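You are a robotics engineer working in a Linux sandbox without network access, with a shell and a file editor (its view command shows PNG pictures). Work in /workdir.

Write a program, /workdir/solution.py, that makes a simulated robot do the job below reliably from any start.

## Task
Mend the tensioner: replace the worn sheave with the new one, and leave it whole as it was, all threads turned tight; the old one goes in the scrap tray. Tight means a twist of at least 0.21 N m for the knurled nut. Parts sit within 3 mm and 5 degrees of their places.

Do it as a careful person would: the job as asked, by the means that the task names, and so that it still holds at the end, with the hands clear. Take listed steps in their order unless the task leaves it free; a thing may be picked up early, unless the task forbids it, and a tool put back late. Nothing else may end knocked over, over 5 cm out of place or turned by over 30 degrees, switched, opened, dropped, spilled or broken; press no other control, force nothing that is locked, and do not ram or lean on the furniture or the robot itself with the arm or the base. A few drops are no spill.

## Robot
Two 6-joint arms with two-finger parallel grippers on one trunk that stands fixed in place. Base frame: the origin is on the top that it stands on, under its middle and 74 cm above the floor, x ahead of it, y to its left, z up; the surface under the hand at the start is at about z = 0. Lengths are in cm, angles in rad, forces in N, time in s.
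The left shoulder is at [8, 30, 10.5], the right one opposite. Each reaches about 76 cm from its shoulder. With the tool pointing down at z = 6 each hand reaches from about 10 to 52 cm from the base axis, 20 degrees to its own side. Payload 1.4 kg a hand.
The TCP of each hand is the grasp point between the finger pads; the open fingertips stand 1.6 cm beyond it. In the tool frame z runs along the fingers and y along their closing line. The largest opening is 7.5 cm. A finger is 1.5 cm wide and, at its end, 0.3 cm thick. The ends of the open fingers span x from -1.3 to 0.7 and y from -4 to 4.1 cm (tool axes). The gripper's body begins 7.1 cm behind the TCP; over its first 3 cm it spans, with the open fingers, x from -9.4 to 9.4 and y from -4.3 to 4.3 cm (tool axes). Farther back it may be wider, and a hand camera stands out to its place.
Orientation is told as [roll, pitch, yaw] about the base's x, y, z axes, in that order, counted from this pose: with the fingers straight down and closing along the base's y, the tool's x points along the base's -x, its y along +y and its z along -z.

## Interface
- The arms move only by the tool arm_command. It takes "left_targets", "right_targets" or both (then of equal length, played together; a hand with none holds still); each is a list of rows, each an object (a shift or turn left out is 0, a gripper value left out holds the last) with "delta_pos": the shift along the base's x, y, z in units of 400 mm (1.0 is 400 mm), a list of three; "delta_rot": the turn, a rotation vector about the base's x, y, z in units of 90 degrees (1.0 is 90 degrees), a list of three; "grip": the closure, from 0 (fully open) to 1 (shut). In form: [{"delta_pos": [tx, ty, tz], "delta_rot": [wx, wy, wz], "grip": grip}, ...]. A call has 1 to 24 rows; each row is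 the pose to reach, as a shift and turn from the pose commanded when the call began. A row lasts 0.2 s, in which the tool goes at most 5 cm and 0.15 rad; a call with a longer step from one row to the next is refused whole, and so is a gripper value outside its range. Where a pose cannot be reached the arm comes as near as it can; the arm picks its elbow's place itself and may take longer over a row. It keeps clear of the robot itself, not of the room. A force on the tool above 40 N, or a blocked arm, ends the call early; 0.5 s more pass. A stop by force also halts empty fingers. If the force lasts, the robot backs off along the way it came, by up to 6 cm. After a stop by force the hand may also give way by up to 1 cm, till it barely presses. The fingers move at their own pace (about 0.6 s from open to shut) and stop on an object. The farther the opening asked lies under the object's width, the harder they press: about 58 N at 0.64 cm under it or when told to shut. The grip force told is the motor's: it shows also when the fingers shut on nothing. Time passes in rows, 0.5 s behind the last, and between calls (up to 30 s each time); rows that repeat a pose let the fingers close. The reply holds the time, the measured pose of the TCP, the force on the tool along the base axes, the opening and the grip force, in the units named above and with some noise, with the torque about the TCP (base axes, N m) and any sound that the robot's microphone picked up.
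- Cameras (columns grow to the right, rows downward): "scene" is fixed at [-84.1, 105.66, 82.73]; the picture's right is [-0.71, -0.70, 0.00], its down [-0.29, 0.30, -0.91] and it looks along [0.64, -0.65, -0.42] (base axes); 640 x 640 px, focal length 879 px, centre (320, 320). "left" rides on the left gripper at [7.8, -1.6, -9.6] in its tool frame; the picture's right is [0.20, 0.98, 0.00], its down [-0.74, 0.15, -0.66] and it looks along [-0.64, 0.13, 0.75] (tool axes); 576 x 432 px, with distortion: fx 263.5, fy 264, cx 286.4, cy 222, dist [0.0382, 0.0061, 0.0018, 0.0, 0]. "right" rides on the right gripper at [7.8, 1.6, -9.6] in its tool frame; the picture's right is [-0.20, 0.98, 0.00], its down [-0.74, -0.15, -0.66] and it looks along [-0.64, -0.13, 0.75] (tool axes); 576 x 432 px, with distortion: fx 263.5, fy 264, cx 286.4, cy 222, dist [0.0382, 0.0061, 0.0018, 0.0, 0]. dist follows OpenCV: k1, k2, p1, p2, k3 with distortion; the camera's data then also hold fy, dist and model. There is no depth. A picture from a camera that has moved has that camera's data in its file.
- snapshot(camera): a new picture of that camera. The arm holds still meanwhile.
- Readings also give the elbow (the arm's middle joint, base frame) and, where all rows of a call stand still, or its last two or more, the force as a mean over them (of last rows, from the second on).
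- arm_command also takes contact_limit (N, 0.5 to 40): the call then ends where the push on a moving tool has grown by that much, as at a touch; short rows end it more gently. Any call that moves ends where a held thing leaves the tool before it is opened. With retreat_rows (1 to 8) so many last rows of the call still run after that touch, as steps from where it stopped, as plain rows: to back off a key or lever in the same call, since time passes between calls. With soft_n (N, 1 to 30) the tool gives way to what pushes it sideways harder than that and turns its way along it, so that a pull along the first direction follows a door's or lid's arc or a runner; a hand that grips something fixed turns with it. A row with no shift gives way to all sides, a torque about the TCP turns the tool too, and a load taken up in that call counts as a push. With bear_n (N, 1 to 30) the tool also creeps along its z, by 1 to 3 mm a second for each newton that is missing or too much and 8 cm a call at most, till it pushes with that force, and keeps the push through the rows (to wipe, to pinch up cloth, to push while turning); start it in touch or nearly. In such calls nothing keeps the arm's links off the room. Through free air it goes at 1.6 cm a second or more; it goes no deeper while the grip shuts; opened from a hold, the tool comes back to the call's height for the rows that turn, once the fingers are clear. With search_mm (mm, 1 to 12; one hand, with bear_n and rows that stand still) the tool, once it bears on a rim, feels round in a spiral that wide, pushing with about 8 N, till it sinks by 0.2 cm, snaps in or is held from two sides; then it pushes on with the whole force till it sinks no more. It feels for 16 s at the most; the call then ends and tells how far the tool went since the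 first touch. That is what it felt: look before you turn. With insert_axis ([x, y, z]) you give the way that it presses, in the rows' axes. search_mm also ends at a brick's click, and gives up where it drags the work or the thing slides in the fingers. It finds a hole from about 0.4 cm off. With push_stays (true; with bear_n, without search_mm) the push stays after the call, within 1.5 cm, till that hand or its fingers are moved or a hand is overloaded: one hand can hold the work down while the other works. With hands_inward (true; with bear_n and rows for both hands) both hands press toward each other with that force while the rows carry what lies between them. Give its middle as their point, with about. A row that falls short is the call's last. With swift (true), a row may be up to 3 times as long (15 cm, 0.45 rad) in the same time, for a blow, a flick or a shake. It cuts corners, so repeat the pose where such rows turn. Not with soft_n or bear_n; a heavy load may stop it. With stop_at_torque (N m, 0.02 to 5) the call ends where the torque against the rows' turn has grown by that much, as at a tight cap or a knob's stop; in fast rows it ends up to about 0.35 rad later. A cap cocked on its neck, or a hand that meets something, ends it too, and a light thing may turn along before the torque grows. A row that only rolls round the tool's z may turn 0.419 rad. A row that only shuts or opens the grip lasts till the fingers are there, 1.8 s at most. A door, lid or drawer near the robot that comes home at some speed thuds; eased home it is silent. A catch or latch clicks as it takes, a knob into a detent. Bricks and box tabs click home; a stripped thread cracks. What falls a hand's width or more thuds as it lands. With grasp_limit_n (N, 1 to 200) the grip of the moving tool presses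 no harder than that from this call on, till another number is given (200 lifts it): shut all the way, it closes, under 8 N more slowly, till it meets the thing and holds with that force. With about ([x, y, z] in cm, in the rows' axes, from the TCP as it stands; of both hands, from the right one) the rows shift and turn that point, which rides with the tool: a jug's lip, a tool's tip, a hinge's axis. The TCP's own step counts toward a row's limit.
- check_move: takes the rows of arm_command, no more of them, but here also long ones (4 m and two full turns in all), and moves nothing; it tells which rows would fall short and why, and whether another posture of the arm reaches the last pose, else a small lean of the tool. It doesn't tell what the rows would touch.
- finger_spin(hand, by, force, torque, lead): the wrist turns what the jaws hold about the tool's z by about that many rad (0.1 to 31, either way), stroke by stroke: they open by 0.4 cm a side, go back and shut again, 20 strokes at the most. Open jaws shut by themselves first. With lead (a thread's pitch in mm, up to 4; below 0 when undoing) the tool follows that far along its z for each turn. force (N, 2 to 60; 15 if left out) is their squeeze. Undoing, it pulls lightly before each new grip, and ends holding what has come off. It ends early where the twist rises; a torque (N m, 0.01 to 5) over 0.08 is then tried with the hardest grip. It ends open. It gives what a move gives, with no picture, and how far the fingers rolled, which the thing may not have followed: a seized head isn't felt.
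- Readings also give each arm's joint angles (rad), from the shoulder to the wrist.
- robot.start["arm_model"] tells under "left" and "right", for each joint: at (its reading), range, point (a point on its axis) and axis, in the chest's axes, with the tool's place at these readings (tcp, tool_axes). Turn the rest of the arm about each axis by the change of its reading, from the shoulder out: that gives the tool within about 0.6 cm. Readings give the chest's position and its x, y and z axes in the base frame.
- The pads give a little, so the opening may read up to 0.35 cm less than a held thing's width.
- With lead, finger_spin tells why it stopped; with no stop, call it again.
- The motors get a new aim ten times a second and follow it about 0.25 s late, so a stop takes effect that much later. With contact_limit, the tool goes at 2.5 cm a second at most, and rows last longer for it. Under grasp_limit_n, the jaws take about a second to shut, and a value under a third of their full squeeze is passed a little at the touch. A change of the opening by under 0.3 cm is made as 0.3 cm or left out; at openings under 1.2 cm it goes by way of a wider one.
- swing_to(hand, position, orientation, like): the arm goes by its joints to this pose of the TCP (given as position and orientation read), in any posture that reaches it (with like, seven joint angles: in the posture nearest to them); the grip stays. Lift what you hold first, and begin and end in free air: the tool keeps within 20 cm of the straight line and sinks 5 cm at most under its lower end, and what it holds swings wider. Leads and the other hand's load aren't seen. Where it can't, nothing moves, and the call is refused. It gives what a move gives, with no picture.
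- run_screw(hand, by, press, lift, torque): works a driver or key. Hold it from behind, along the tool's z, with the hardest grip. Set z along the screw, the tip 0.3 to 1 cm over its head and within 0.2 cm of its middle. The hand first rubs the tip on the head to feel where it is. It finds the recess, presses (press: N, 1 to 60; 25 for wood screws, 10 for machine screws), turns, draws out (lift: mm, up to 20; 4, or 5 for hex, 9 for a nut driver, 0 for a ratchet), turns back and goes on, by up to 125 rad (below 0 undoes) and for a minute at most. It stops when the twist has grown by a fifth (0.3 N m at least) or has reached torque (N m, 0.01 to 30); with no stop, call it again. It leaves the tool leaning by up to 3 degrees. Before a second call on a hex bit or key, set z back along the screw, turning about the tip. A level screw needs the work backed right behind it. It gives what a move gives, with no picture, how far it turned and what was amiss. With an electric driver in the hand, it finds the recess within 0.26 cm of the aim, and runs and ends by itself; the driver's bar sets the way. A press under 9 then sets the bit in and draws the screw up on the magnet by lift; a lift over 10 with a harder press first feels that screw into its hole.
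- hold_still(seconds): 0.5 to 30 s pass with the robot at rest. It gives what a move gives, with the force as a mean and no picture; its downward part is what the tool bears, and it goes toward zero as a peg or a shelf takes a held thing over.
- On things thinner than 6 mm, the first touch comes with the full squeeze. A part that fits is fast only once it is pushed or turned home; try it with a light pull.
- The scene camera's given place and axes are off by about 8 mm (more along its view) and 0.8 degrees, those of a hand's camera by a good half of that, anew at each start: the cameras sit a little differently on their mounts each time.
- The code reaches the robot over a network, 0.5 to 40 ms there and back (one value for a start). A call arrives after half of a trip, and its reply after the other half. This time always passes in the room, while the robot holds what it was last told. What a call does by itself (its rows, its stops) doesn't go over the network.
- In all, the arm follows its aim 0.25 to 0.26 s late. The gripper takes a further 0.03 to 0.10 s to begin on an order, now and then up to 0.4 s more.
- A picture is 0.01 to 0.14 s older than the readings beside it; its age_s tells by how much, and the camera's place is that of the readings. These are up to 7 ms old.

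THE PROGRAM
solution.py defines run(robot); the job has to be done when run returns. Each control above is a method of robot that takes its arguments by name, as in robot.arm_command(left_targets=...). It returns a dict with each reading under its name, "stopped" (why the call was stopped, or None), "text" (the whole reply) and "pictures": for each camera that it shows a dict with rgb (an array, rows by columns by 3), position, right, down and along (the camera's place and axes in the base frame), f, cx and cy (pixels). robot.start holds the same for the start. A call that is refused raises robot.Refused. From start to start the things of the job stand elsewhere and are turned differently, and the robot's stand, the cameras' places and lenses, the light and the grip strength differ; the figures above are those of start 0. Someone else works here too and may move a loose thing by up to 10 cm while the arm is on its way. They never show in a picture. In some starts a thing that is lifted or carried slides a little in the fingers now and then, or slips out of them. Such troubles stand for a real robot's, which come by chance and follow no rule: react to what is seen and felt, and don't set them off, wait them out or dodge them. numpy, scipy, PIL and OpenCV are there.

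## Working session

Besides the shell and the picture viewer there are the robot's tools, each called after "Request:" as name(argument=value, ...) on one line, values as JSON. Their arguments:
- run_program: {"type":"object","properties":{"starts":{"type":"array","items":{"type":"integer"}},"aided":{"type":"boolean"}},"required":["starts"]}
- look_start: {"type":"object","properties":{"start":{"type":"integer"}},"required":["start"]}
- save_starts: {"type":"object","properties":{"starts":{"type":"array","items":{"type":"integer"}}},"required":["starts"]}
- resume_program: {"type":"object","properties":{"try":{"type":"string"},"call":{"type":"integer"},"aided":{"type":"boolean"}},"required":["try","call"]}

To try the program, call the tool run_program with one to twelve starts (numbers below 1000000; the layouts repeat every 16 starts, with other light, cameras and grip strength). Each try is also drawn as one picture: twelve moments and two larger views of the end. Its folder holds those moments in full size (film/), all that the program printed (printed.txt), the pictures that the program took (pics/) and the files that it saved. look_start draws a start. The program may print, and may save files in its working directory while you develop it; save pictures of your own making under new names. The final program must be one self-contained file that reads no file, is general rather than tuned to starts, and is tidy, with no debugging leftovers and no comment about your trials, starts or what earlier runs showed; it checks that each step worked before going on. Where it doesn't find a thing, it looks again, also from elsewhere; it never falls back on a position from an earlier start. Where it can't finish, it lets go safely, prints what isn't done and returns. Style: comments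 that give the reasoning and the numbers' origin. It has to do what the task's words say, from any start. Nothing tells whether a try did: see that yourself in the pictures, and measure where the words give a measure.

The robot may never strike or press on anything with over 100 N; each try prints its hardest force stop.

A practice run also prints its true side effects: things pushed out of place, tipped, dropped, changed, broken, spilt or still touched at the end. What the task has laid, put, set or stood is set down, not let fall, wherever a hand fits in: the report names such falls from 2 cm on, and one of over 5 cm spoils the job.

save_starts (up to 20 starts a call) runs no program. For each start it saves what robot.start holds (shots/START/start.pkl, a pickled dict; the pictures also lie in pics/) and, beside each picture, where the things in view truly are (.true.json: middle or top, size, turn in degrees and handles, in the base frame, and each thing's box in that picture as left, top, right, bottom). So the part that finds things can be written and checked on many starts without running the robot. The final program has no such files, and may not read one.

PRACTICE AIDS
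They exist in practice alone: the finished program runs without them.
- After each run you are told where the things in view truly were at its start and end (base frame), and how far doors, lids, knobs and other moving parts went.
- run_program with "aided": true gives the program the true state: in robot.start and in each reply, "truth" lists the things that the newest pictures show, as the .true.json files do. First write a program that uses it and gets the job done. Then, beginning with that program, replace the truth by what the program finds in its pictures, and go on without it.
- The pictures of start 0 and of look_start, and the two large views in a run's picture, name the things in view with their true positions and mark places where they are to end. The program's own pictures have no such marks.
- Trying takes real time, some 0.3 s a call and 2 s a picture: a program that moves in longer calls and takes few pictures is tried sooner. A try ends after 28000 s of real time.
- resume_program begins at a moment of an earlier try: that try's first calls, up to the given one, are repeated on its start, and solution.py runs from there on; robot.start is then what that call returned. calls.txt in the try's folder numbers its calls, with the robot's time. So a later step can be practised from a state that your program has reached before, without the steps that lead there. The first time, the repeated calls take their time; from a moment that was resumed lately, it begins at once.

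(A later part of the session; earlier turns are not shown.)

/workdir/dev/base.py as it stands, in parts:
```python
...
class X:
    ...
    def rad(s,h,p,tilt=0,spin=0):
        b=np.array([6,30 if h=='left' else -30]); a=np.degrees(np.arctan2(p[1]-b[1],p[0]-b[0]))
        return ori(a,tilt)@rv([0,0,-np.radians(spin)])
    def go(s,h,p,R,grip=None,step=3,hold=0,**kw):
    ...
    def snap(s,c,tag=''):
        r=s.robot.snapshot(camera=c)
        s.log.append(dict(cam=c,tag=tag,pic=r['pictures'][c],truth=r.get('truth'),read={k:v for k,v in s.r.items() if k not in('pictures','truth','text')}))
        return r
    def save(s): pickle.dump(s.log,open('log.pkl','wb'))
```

Request:
run_program(starts=[0], aided=true)

```text
start 0: the program ran to its end; ended at 32 s after 43 calls; force stops 0; side effects: none; picture: runs/003_start0/film.png
truly, at the start (base frame, cm): sheave middle [25.5, 10.5, 3.0], turned -90.0 degrees; sheave middle [25.5, -0.5, 3.0], turned -90.0 degrees; sheave middle [25.5, 10.5, 6.3], turned -90.0 degrees; shaft spacer middle [25.5, 10.5, 8.0], turned -90.0 degrees; sheave middle [23.2, 32.9, 1.2], turned 83.0 degrees; shaft spacer middle [25.5, -0.5, 8.0], turned -90.0 degrees; tie bar middle [25.5, 5.0, 9.0], turned -90.0 degrees; knurled nut middle [25.5, 10.5, 10.2], turned -90.0 degrees; knurled nut middle [25.5, -0.5, 10.2], turned -90.0 degrees; worn sheave middle [25.5, -0.5, 6.3], turned -90.0 degrees; scrap top [21.2, -21.8, 0.4], turned -73.0 degrees; scrap tray middle [21.2, -21.8, 1.6], turned -73.0 degrees; repair clipboard middle [58.0, -43.0, 0.6], turned -99.0 degrees; tensioner leaflet middle [53.3, 1.0, 13.3], turned -78.0 degrees
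truly, at the end (base frame, cm): sheave middle [25.5, 10.5, 3.0], turned -90.0 degrees; sheave middle [25.5, -0.5, 3.0], turned -90.0 degrees; sheave middle [25.5, 10.5, 6.3], turned -90.0 degrees; shaft spacer middle [25.5, 10.5, 8.0], turned -90.0 degrees; sheave middle [23.2, 32.9, 1.2], turned 83.0 degrees; shaft spacer middle [25.5, -0.5, 8.0], turned -90.0 degrees; tie bar middle [25.5, 5.0, 9.0], turned -90.0 degrees; knurled nut middle [25.5, 10.5, 10.2], turned -90.0 degrees; knurled nut middle [25.5, -0.5, 10.2], turned -90.0 degrees; worn sheave middle [25.5, -0.5, 6.3], turned -90.0 degrees; scrap top [21.2, -21.8, 0.4], turned -73.0 degrees; scrap tray middle [21.2, -21.8, 1.6], turned -73.0 degrees; tensioner leaflet middle [53.3, 1.0, 13.3], turned -78.0 degrees
right t 1.4 cmd [ 30 -25  16] err [ 0.11 -0.08 -0.15] [-0.02  0.09  0.03] None [7.1, 0.3, 5.4] 7.49 []
right t 3.3 cmd [22 -8 18] err [-0.05 -0.11 -0.05] [-0.09  0.34 -0.23] None [-3.0, -4.4, -4.6] 7.49 []
right t 4.6 cmd [25.5 -0.5 16. ] err [ 0.09 -0.08  0.09] [ 0.1  -0.2  -0.18] None [-5.5, -10.1, -7.4] 7.49 []
right t 5.6 cmd [25.5 -0.5 14. ] err [ 0.03 -0.09  0.09] [ 0.14  0.04 -0.15] None [-3.4, -5.8, -3.5] 7.49 []
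right t 8.0 cmd [25.5 -0.5 14. ] err [-0.01  0.08 -0.2 ] [-0.48  0.18  0.18] None [-2.5, -3.1, -3.1] 7.49 []
right t 11.3 cmd [25.5 -0.5 14. ] err [ 0.23 -0.07 -0.19] [-0.08  0.19 -0.44] None [4.2, 10.0, 3.8] 7.49 []
right t 12.9 cmd [21 -7 14] err [0.02 0.04 0.03] [-0.26  0.17  0.35] None [1.5, 3.3, 2.1] 7.49 []
right t 14.3 cmd [21 -7 13] err [-0.07  0.01  0.05] [-0.02  0.55  0.09] None [2.3, 0.8, 2.4] 7.49 []
right t 15.4 cmd [19 -9  9] err [0.06 0.11 0.06] [ 0.04  0.21 -0.05] None [-1.9, -1.9, -3.1] 7.49 []
right t 17.2 cmd [ 22 -14  16] err [ 0.07  0.05 -0.07] [ 0.1  -0.02  0.22] None [-4.9, -2.3, -4.3] 7.49 []
right t 18.4 cmd [ 20 -22  14] err [0.21 0.12 0.04] [-0.19 -0.24  0.05] None [1.2, 2.5, 2.0] 7.49 []
left t 20.1 cmd [23.2 32.9 12. ] err [0.28 0.01 0.05] [ 0.26 -0.48  0.23] None [3.8, -0.3, 1.7] 7.49 []
left t 21.3 cmd [23.2 32.9  5. ] err [-0.06 -0.11  0.22] [ 0.21 -0.2  -0.06] None [2.0, 1.1, 2.4] 7.49 []
left t 22.9 cmd [23.2 32.9  5. ] err [-0.07 -0.1   0.23] [ 0.21 -0.2  -0.  ] None [-0.2, 1.5, 0.3] 5.3 []
left t 24.5 cmd [23.2 32.9  5. ] err [-0.07 -0.09  0.23] [ 0.19 -0.08 -0.  ] None [0.5, 1.3, 1.1] 3.0 []
left t 26.0 cmd [23.2 32.9  5. ] err [-0.08 -0.09  0.23] [ 0.19 -0.08 -0.  ] None [-0.2, -0.4, 0.3] 0.0 []
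left t 27.0 cmd [20.  32.9  5. ] err [ 2.47 -0.14  0.15] [-4.26 22.9  -1.73] None [5.5, -0.1, 2.9] 7.49 ["left hand out of reach, approached as far as the arm can: row 2 (row 2: the arm would meet the robot's body; short by 0.6 cm and 0.087 rad)"]
left t 27.8 cmd [17.  32.5  4. ] err [5.46 0.27 1.15] [-8.38 42.48 -2.67] None [0.9, -1.7, -0.5] 7.49 ["left hand out of reach, approached as far as the arm can: row 1 (row 1: the arm would meet the robot's body; short by 0.8 cm and 0.105 rad)"]
left t 29.1 cmd [25 30 16] err [ 0.01  0.19 -0.28] [ 0.11 -0.03  0.25] None [-4.1, 2.1, -5.5] 7.49 []
left t 31.1 cmd [25.5 10.5 15. ] err [ 0.12  0.33 -0.06] [-0.03 -0.43  0.22] None [1.7, 0.7, -0.4] 7.49 []
left t 32.1 cmd [22 14 14] err [ 0.03  0.32 -0.25] [ 0.33 -0.07 -0.07] None [5.8, -3.2, 2.7] 7.49 []
```

```bash
cd /workdir && cat > dev/mont.py <<'EOF'
import sys,glob,os
from PIL import Image, ImageDraw
def mont(files,out,cols=3,scale=1.0,crop=None,rot=False):
    ims=[]
    for f in files:
        im=Image.open(f).convert('RGB')
        if crop: im=im.crop(crop)
        if rot: im=im.rotate(180)
        if scale!=1: im=im.resize((int(im.width*scale),int(im.height*scale)),Image.LANCZOS)
        ImageDraw.Draw(im).text((3,3),os.path.basename(f),fill=(255,0,255))
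        ims.append(im)
    w=max(i.width for i in ims);h=max(i.height for i in ims)
    W=Image.new('RGB',(w*cols,h*((len(ims)+cols-1)//cols)))
    for i,im in enumerate(ims): W.paste(im,((i%cols)*w,(i//cols)*h))
    W.save(out)
if __name__=='__main__':
    import argparse
    a=argparse.ArgumentParser(); a.add_argument('files',nargs='+'); a.add_argument('-o',default='pics/m.png'); a.add_argument('-c',type=int,default=3); a.add_argument('-s',type=float,default=1); a.add_argument('--crop',type=int,nargs=4); a.add_argument('-r',action='store_true')
    a=a.parse_args(); mont(a.files,a.o,a.c,a.s,a.crop,a.r)
EOF
ls runs/003_start0/pics/*.png; python3 dev/mont.py $(ls runs/003_start0/pics/*right.png | tail -n +3 | head -9) -o pics/m.png;  python3 dev/mont.py $(ls runs/003_start0/pics/*left.png | tail -n +2 | head -10 | sed 7d) -o pics/m2.png
```

```text
runs/003_start0/pics/000_left.png
runs/003_start0/pics/000_right.png
runs/003_start0/pics/000_scene.png
runs/003_start0/pics/002_right.png
runs/003_start0/pics/004_right.png
runs/003_start0/pics/006_right.png
runs/003_start0/pics/009_right.png
runs/003_start0/pics/011_right.png
runs/003_start0/pics/014_right.png
runs/003_start0/pics/016_right.png
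runs/003_start0/pics/018_right.png
runs/003_start0/pics/020_right.png
runs/003_start0/pics/023_right.png
runs/003_start0/pics/025_right.png
runs/003_start0/pics/027_left.png
runs/003_start0/pics/029_left.png
runs/003_start0/pics/032_left.png
runs/003_start0/pics/034_left.png
runs/003_start0/pics/036_left.png
runs/003_start0/pics/038_left.png
runs/003_start0/pics/040_left.png
runs/003_start0/pics/043_left.png
runs/003_start0/pics/045_left.png
runs/003_start0/pics/047_left.png
runs/003_start0/pics/048_scene.png
```

View /workdir/pics/m.png

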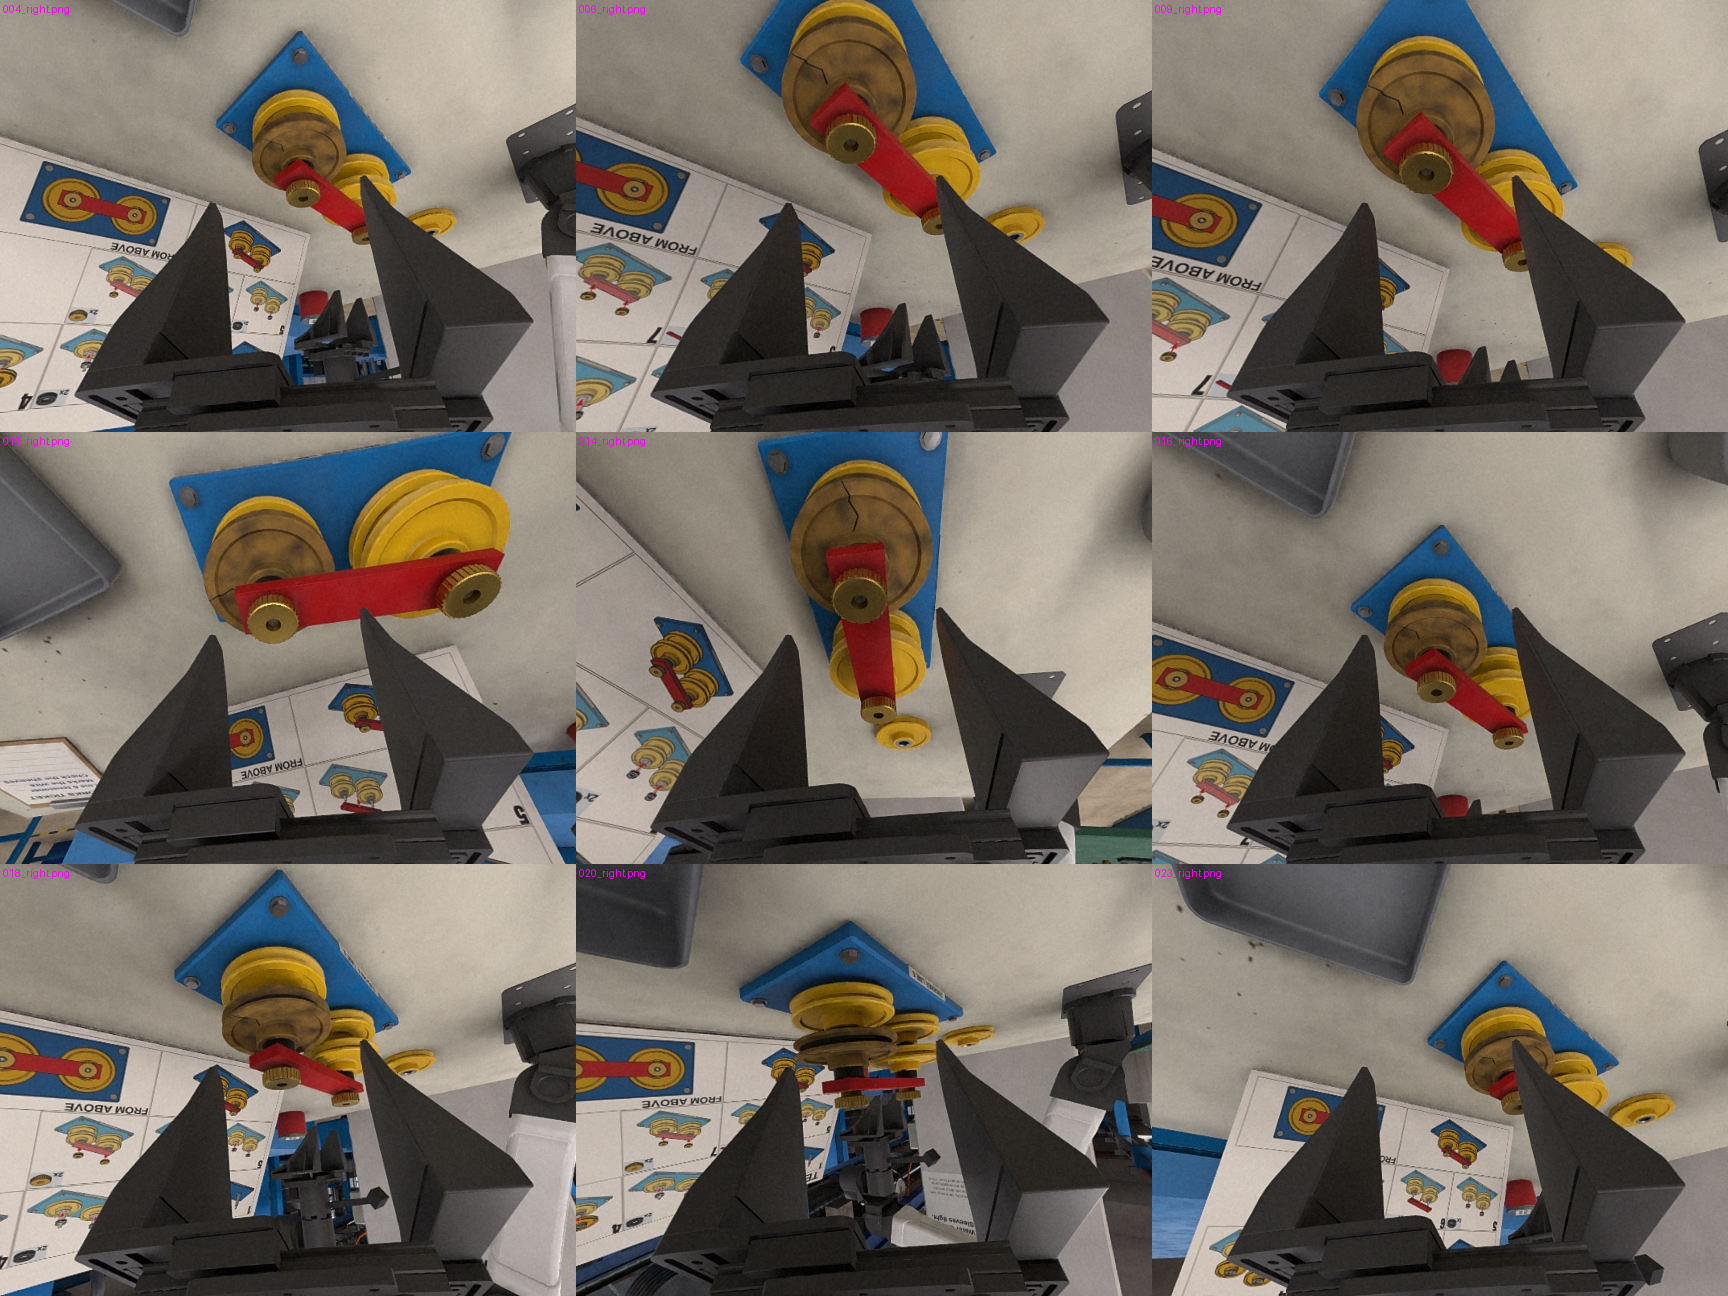

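View /workdir/pics/m2.png

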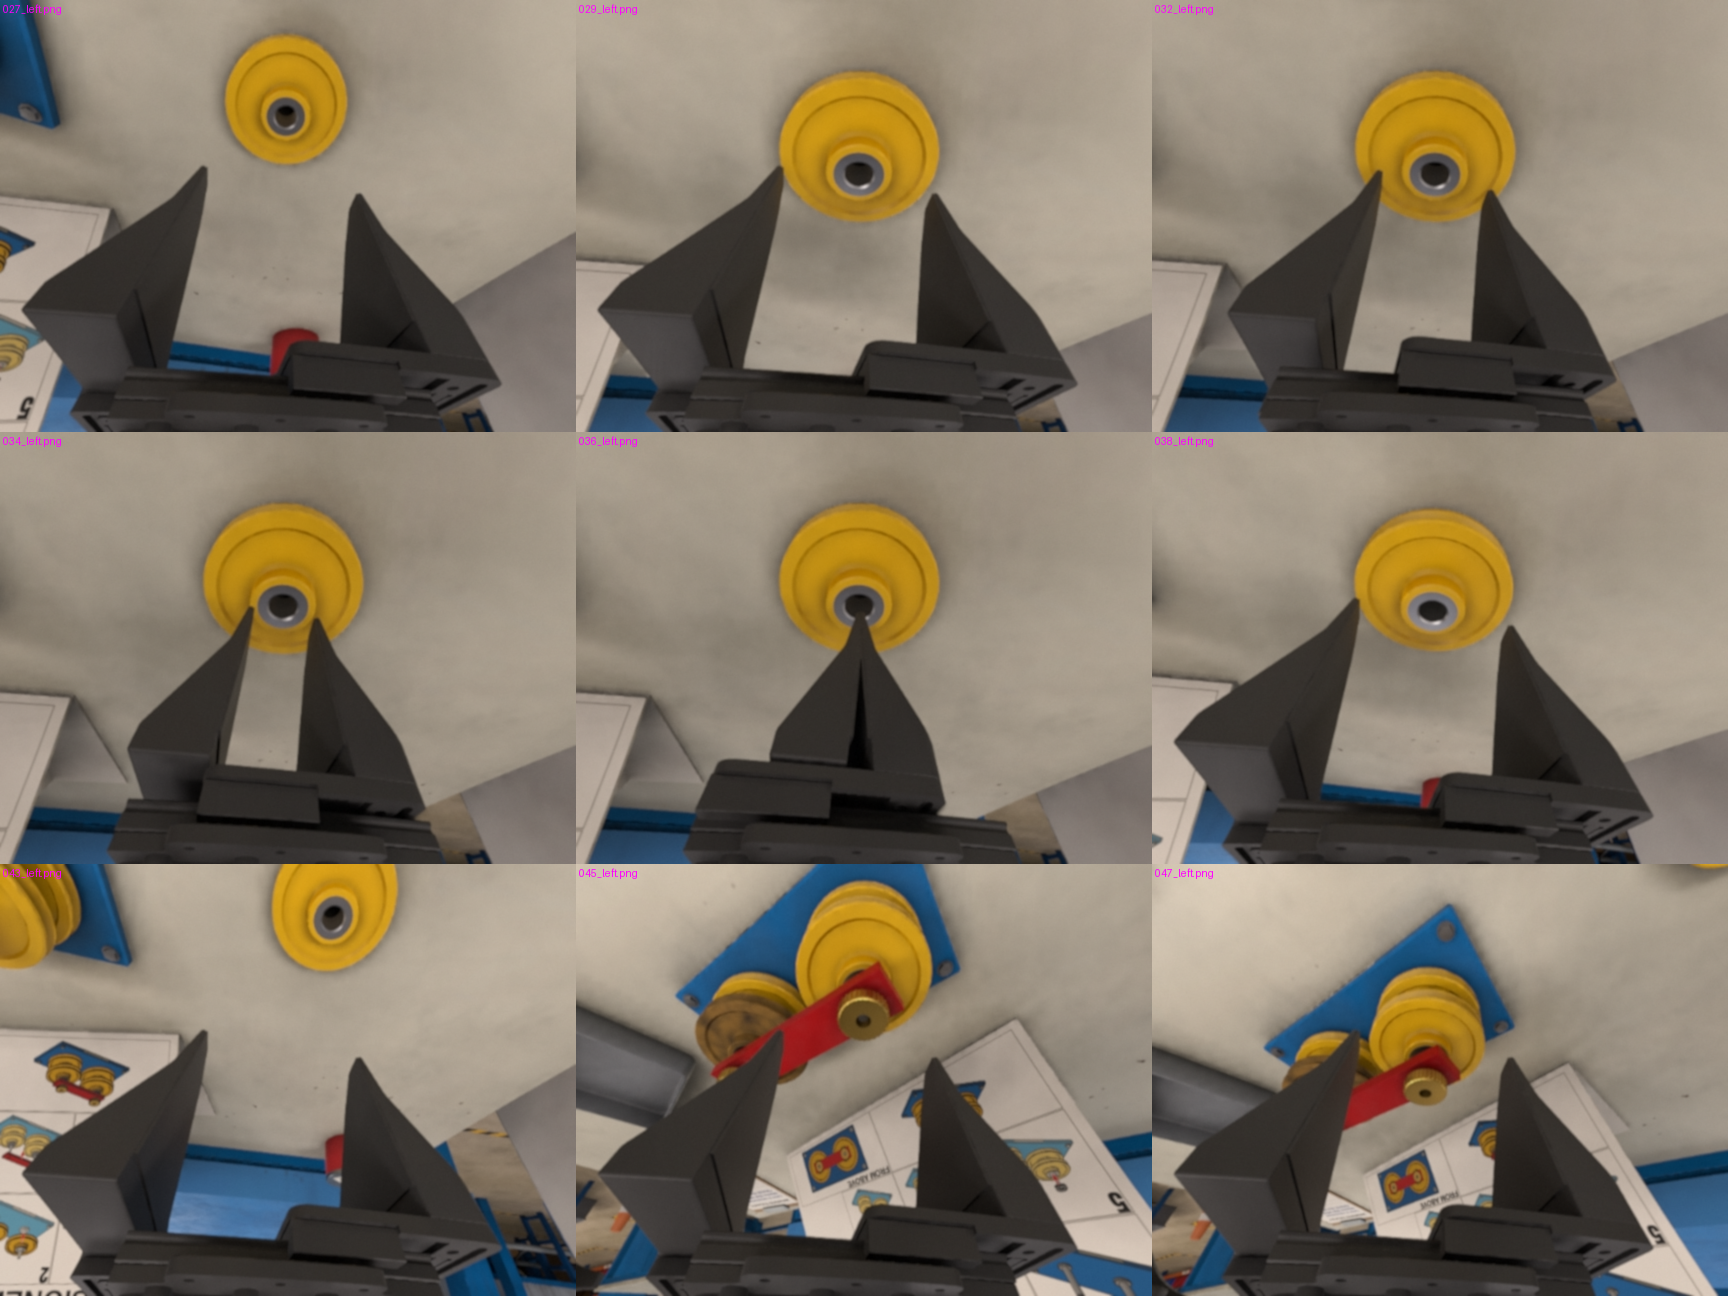

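```bash
cd /workdir && python3 dev/mont.py runs/003_start0/pics/020_right.png runs/003_start0/pics/018_right.png --crop 150 20 410 260 -s 3.4 -c 2 -r -o pics/m.png; python3 dev/mont.py runs/003_start0/pics/011_right.png runs/003_start0/pics/014_right.png --crop 160 0 520 260 -s 2.6 -c 2 -r -o pics/m2.png;  python3 dev/mont.py shots/15/pics/000_scene.png --crop 330 40 640 390 -s 4 -c 1 -o pics/m3.png
```

```text
(no output)
```

View /workdir/pics/m.png

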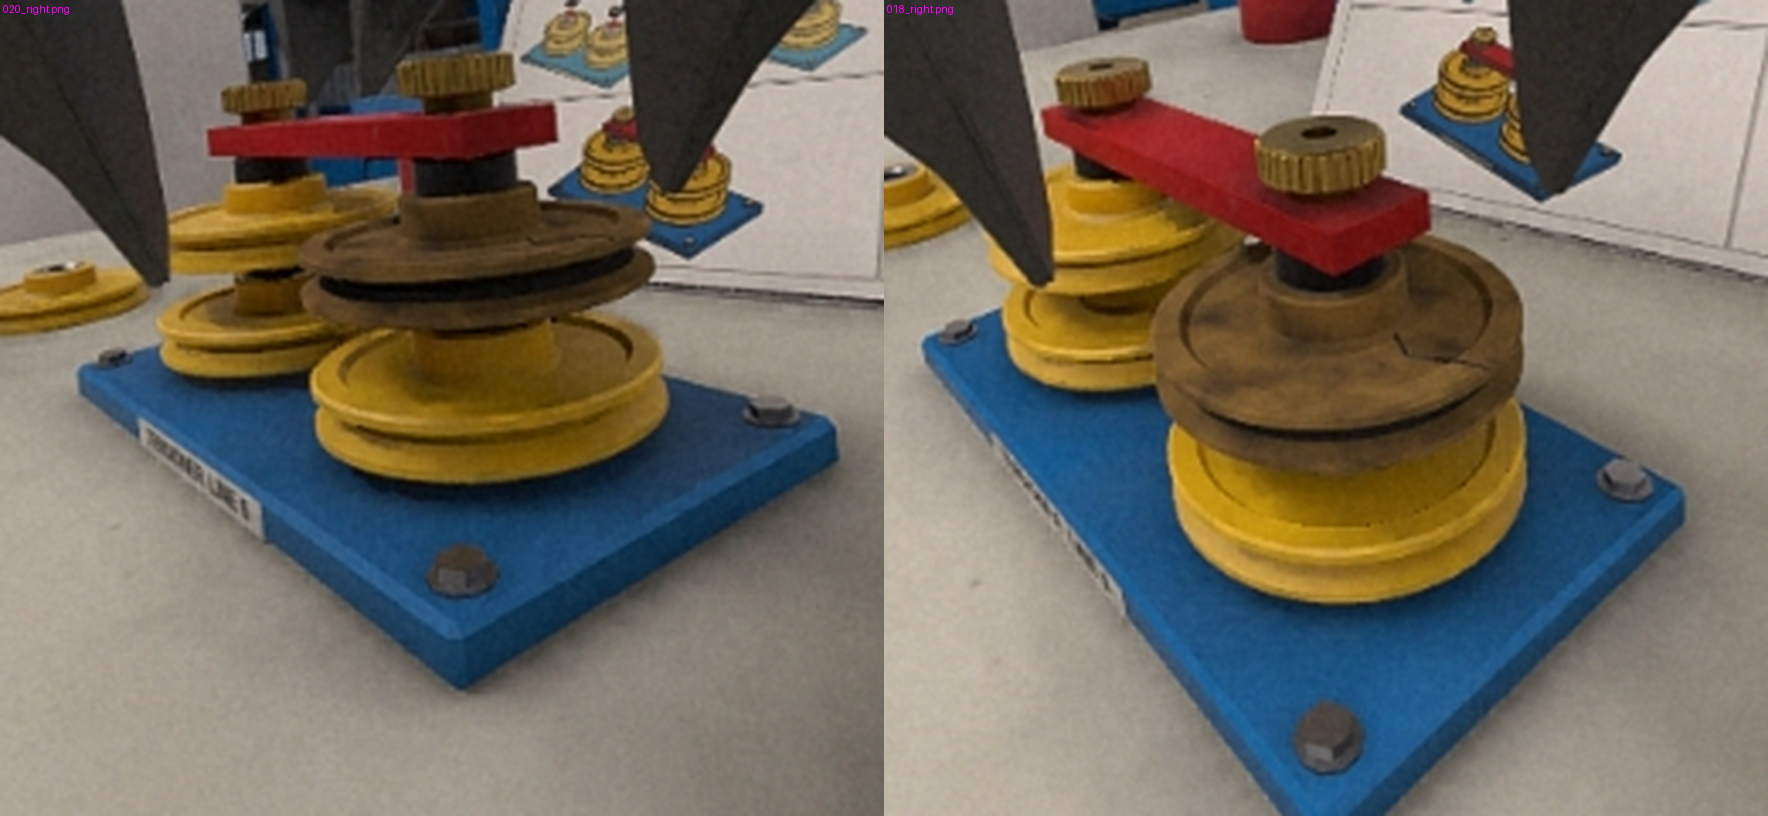

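View /workdir/pics/m2.png

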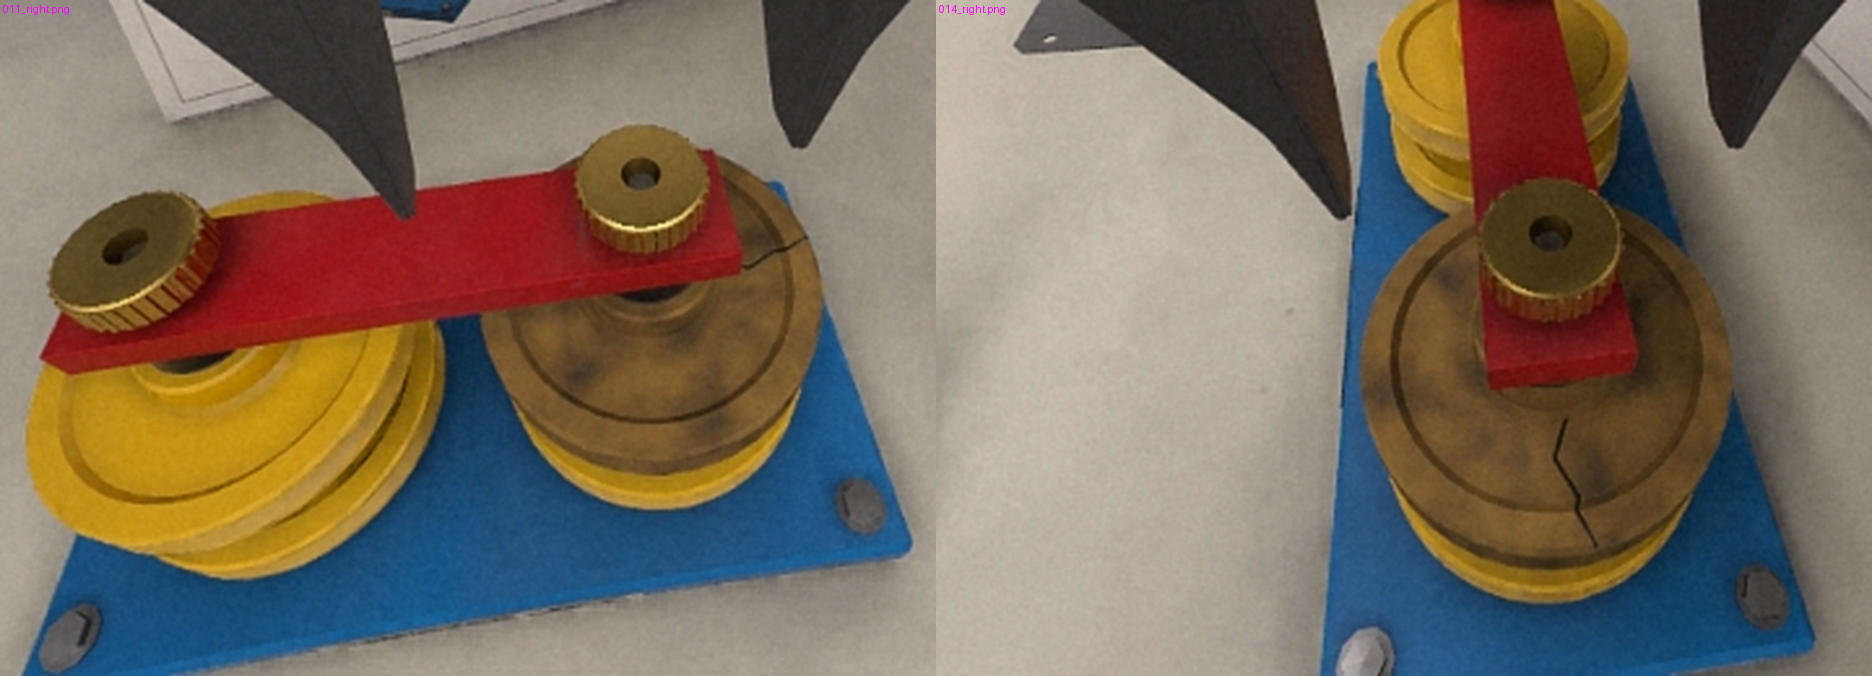

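View /workdir/pics/m3.png

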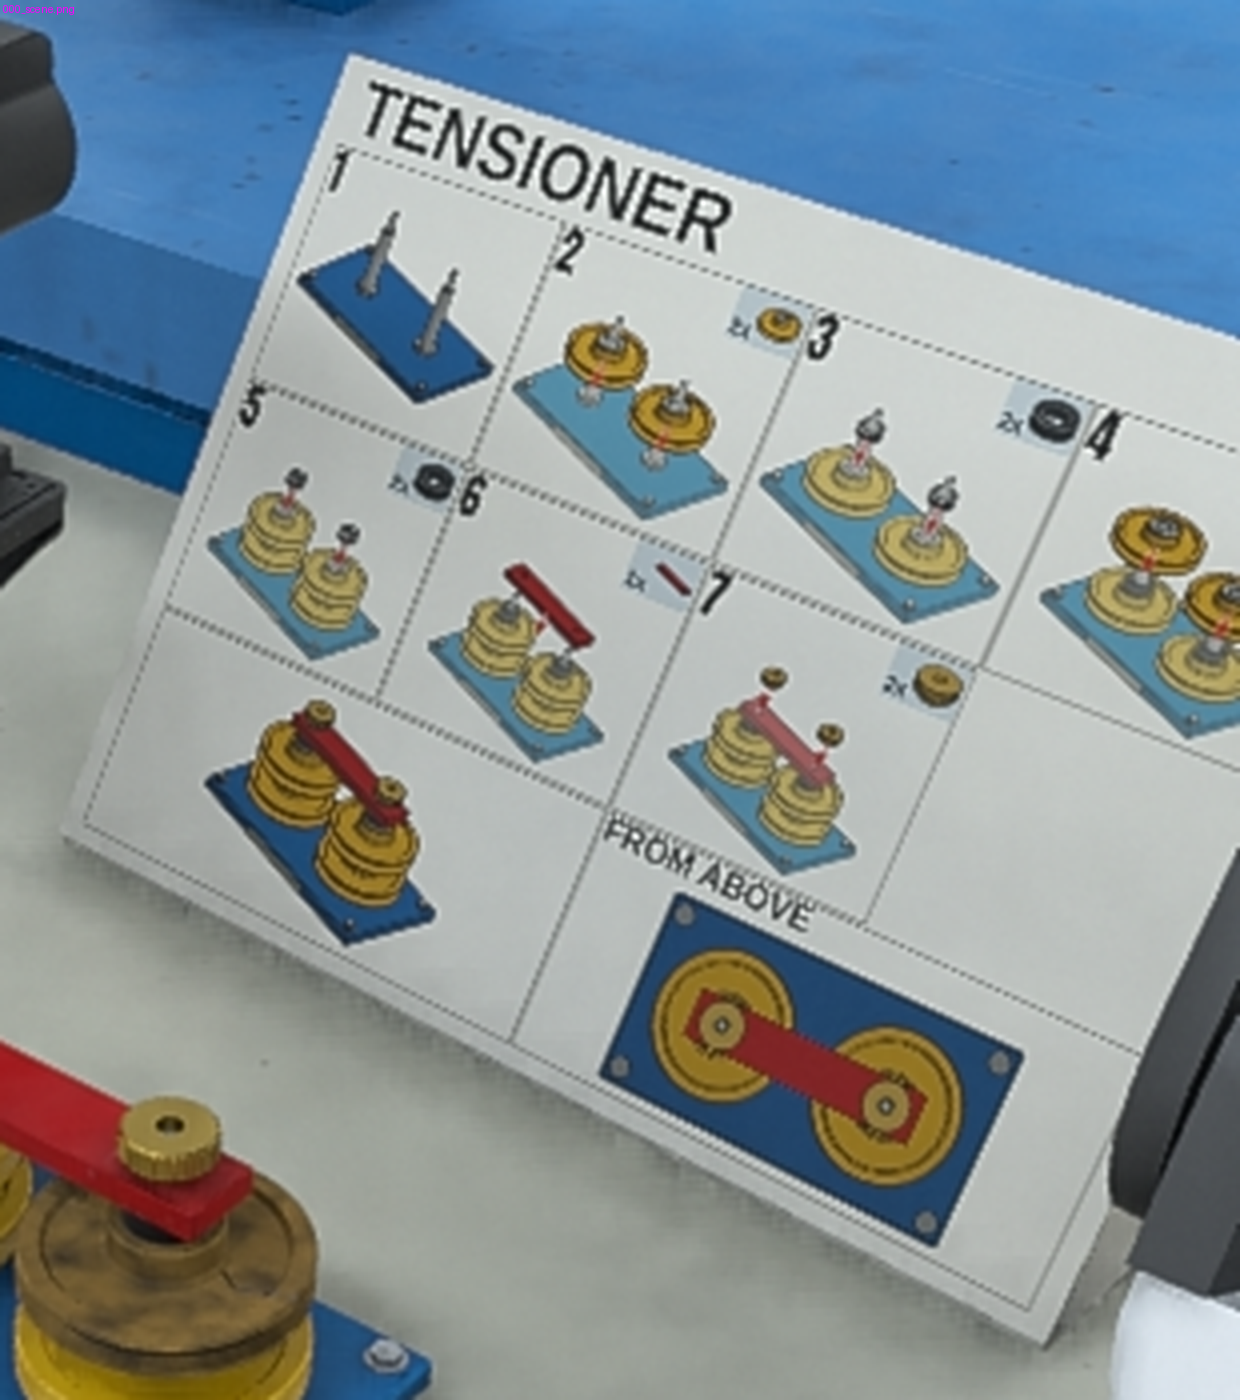

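```bash
cd /workdir && cat > dev/explore3.py <<'EOF'
def run(robot):
    x=X(robot); go=x.go; snap=x.snap; rad=x.rad
    def G(h,p,tilt=0,spin=0,**k): go(h,p,rad(h,p,tilt,spin),**k)
    G('right',[28,-25,16],10); G('left',[28,25,16],10)
    for g in (0,0.2,0.4,0.6,0.8,1.0,0):
        G('right',[28,-25,16],10,grip=g,hold=3); snap('right','g')
        G('left',[28,25,16],10,grip=g,hold=3); snap('left','g')
    G('right',[20,-5,18],15); G('left',[16,14,17],10)
    snap('right'); snap('left')
    G('right',[19,-4,16],30);snap('right'); snap('left')
    G('right',[17,-2,16],45);snap('right'); snap('left')
    G('left',[17,8,15],5);snap('right'); snap('left')
    G('left',[17,8,15],5,-60);snap('right'); snap('left')
    G('left',[17,8,15],5,-60,grip=1,hold=3);snap('right'); snap('left')
    G('left',[17,8,15],5,30,grip=1,hold=3);snap('right'); snap('left')
    G('left',[17,8,15],5,30,grip=0.5,hold=3);snap('right'); snap('left')
    G('left',[17,8,15],5,80,grip=0.5,hold=3);snap('right'); snap('left')
    snap('scene')
    x.save()
EOF
cat dev/kin.py dev/base.py dev/explore3.py > solution.py
```

```text
(no output)
```

Request:
run_program(starts=[5], aided=true)

```text
start 5: the program ran to its end; ended at 44 s after 59 calls; force stops 0; side effects: none; picture: runs/004_start5/film.png
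truly, at the start (base frame, cm): sheave middle [30.5, 10.5, 3.0], turned -90.0 degrees; sheave middle [30.5, -0.5, 3.0], turned -90.0 degrees; sheave middle [30.5, 10.5, 6.3], turned -90.0 degrees; shaft spacer middle [30.5, 10.5, 8.0], turned -90.0 degrees; sheave middle [25.7, 25.6, 1.2], turned 142.0 degrees; shaft spacer middle [30.5, -0.5, 8.0], turned -90.0 degrees; tie bar middle [30.5, 5.0, 9.0], turned -90.0 degrees; knurled nut middle [30.5, 10.5, 10.2], turned -90.0 degrees; knurled nut middle [30.5, -0.5, 10.2], turned -90.0 degrees; worn sheave middle [30.5, -0.5, 6.3], turned -90.0 degrees; scrap top [23.2, -23.8, 0.4], turned -76.0 degrees; scrap tray middle [23.2, -23.8, 1.6], turned -76.0 degrees; tensioner leaflet middle [54.4, 2.7, 13.3], turned -108.0 degrees; repair clipboard middle [63.0, -43.0, 0.6], turned -99.0 degrees; sheave grease tin middle [68.0, 50.0, 3.8], turned -131.0 degrees
truly, at the end (base frame, cm): sheave middle [30.5, 10.5, 3.0], turned -90.0 degrees; sheave middle [30.5, -0.5, 3.0], turned -90.0 degrees; sheave middle [30.5, 10.5, 6.3], turned -90.0 degrees; shaft spacer middle [30.5, 10.5, 8.0], turned -90.0 degrees; sheave middle [25.7, 25.6, 1.2], turned 142.0 degrees; shaft spacer middle [30.5, -0.5, 8.0], turned -90.0 degrees; tie bar middle [30.5, 5.0, 9.0], turned -90.0 degrees; knurled nut middle [30.5, 10.5, 10.2], turned -90.0 degrees; knurled nut middle [30.5, -0.5, 10.2], turned -90.0 degrees; worn sheave middle [30.5, -0.5, 6.3], turned -90.0 degrees; scrap top [23.2, -23.8, 0.4], turned -76.0 degrees; scrap tray middle [23.2, -23.8, 1.6], turned -76.0 degrees; tensioner leaflet middle [54.4, 2.7, 13.3], turned -108.0 degrees
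 -0.15] None [0.7, -0.5, 1.2] 7.49 []
left t 5.8 cmd [28 25 16] err [-0.19 -0.03 -0.02] [-0.06  0.51  0.06] None [1.6, 0.0, 1.5] 7.49 []
right t 7.4 cmd [ 28 -25  16] err [0.09 0.03 0.02] [ 0.32 -0.13 -0.15] None [0.0, -0.2, 1.4] 6.0 []
left t 8.9 cmd [28 25 16] err [-0.2  -0.02  0.  ] [-0.1   0.35  0.06] None [1.4, -0.2, 1.6] 6.0 []
right t 10.3 cmd [ 28 -25  16] err [-0.01 -0.02  0.04] [ 0.27  0.09 -0.15] None [-1.2, -0.6, -0.8] 4.48 []
left t 11.9 cmd [28 25 16] err [-0.2  -0.03  0.  ] [-0.04  0.33  0.07] None [0.6, -0.4, 0.0] 4.48 []
right t 13.4 cmd [ 28 -25  16] err [0.01 0.02 0.04] [ 0.13 -0.06 -0.06] None [1.4, -0.5, 0.8] 3.0 []
left t 15.0 cmd [28 25 16] err [-0.15 -0.02  0.  ] [-0.07  0.22  0.18] None [0.8, 0.1, 1.3] 3.0 []
right t 16.6 cmd [ 28 -25  16] err [ 0.01 -0.01  0.04] [ 0.25 -0.09 -0.1 ] None [1.3, 0.9, 0.3] 1.48 []
left t 18.2 cmd [28 25 16] err [-0.2  -0.01  0.  ] [0.01 0.32 0.19] None [-1.0, 0.3, -1.2] 1.48 []
right t 19.7 cmd [ 28 -25  16] err [ 0.01 -0.03  0.04] [ 0.25 -0.09 -0.1 ] None [1.5, 1.2, 0.3] 0.0 []
left t 21.3 cmd [28 25 16] err [-0.16 -0.11  0.  ] [0.15 0.17 0.16] None [0.2, 0.8, 0.9] 0.0 []
right t 23.1 cmd [ 28 -25  16] err [ 0.   -0.01  0.03] [ 0.25 -0.09 -0.1 ] None [1.8, 0.1, 1.3] 7.49 []
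left t 25.0 cmd [28 25 16] err [-0.15 -0.07 -0.01] [-0.07  0.22 -0.05] None [-1.0, -0.1, -0.9] 7.49 []
right t 27.2 cmd [20 -5 18] err [-0.05 -0.4   0.06] [-0.04  0.15 -0.56] None [-2.5, -6.3, -6.7] 7.49 []
left t 29.1 cmd [16 14 17] err [ 0.12 -0.23 -0.01] [-0.29  0.08  0.43] None [1.3, 0.0, 0.8] 7.49 []
right t 30.3 cmd [19 -4 16] err [-0.08 -0.02  0.05] [-0.29  0.14  0.05] None [2.5, 4.3, 5.2] 7.49 []
right t 31.5 cmd [17 -2 16] err [ 0.    0.03 -0.02] [-0.12  0.22 -0.21] None [1.7, 2.3, 2.3] 7.49 []
left t 32.8 cmd [17  8 15] err [ 0.14  0.17 -0.06] [ 0.04  0.21 -0.01] None [-0.2, 2.5, -2.5] 7.49 []
left t 34.0 cmd [17  8 15] err [ 0.23 -0.07 -0.01] [-1.94  3.83 47.37] None [0.5, -1.2, 1.1] 7.49 ['left hand out of reach, approached as far as the arm can: row 3 (row 3: the arm would meet the other arm; short by 0.0 cm and 0.122 rad)']
left t 35.8 cmd [17  8 15] err [ 0.2  -0.01 -0.03] [-1.88  3.77 46.98] None [0.6, -0.2, 0.3] 0.0 []
left t 39.8 cmd [17  8 15] err [ 0.03 -0.1  -0.08] [-1.57  3.77 46.92] None [0.6, -1.4, 0.6] 0.0 []
left t 41.4 cmd [17  8 15] err [-0.01  0.02 -0.05] [-1.88  3.71 46.78] None [0.8, -1.6, 0.7] 3.8 []
left t 44.2 cmd [17  8 15] err [-2.32  2.37 -0.19] [ 4.04  4.57 39.42] None [-4.7, 4.9, 1.2] 3.8 []
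```

```bash
cd /workdir && ls runs/004_start5/pics/*right.png | tr '\n' ' '; python3 dev/mont.py $(ls runs/004_start5/pics/*right.png | tail -n 9) -o pics/m.png -r;  python3 dev/mont.py $(ls runs/004_start5/pics/*left.png | tail -n 9) -o pics/m2.png -r
```

```text
runs/004_start5/pics/000_right.png runs/004_start5/pics/004_right.png runs/004_start5/pics/009_right.png runs/004_start5/pics/013_right.png runs/004_start5/pics/018_right.png runs/004_start5/pics/022_right.png runs/004_start5/pics/027_right.png runs/004_start5/pics/031_right.png runs/004_start5/pics/037_right.png runs/004_start5/pics/041_right.png runs/004_start5/pics/044_right.png runs/004_start5/pics/047_right.png runs/004_start5/pics/050_right.png runs/004_start5/pics/054_right.png runs/004_start5/pics/057_right.png runs/004_start5/pics/061_right.png runs/004_start5/pics/064_right.png 
```

View /workdir/pics/m.png

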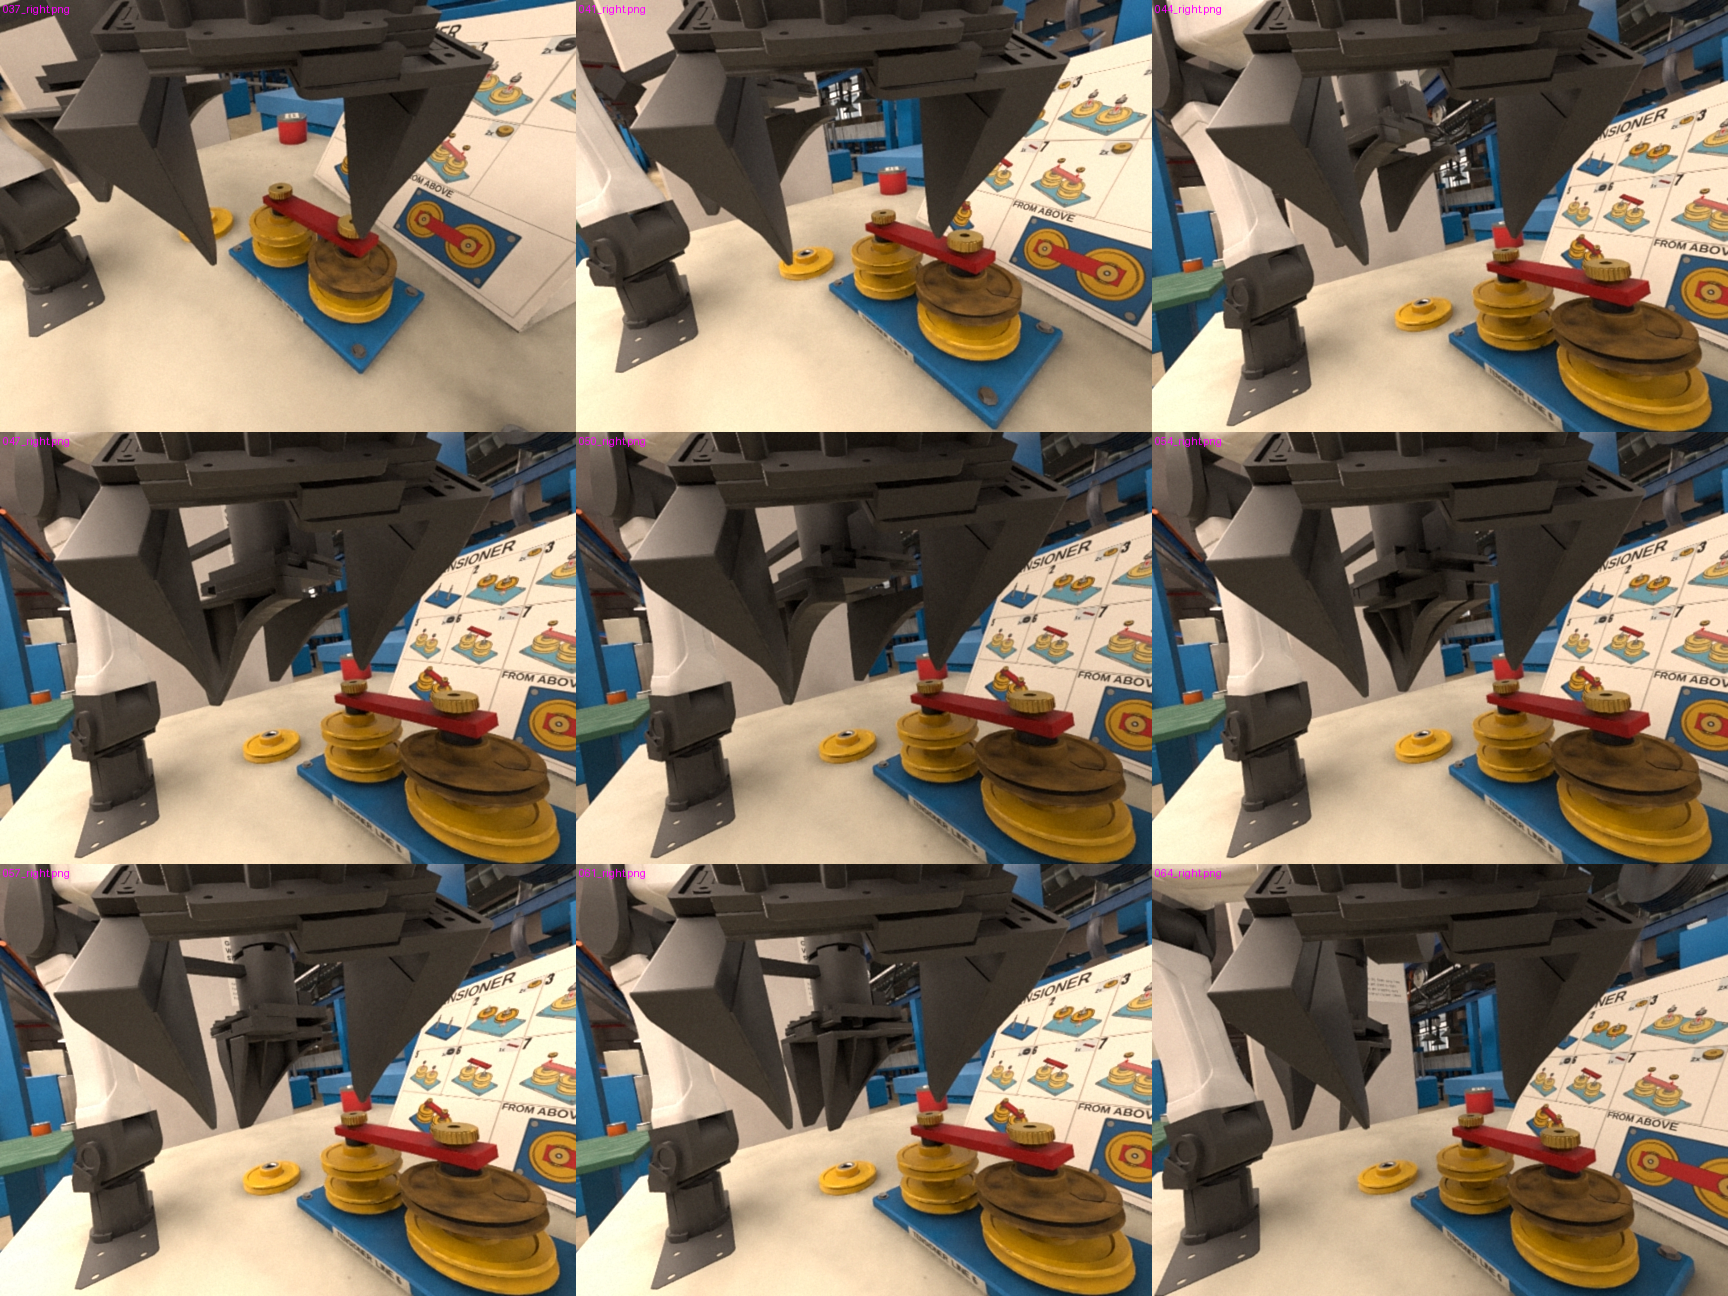

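```bash
cd /workdir && python3 dev/mont.py runs/004_start5/pics/0{47,54,61}_right.png --crop 220 150 390 340 -s 3.6 -c 3 -r -o pics/m.png; python3 dev/mont.py runs/004_start5/pics/0{04,18,27}_right.png $(ls runs/004_start5/pics/*left.png | sed -n '2p;5p;7p')  -c 3 -o pics/m2.png
```

```text
(no output)
```

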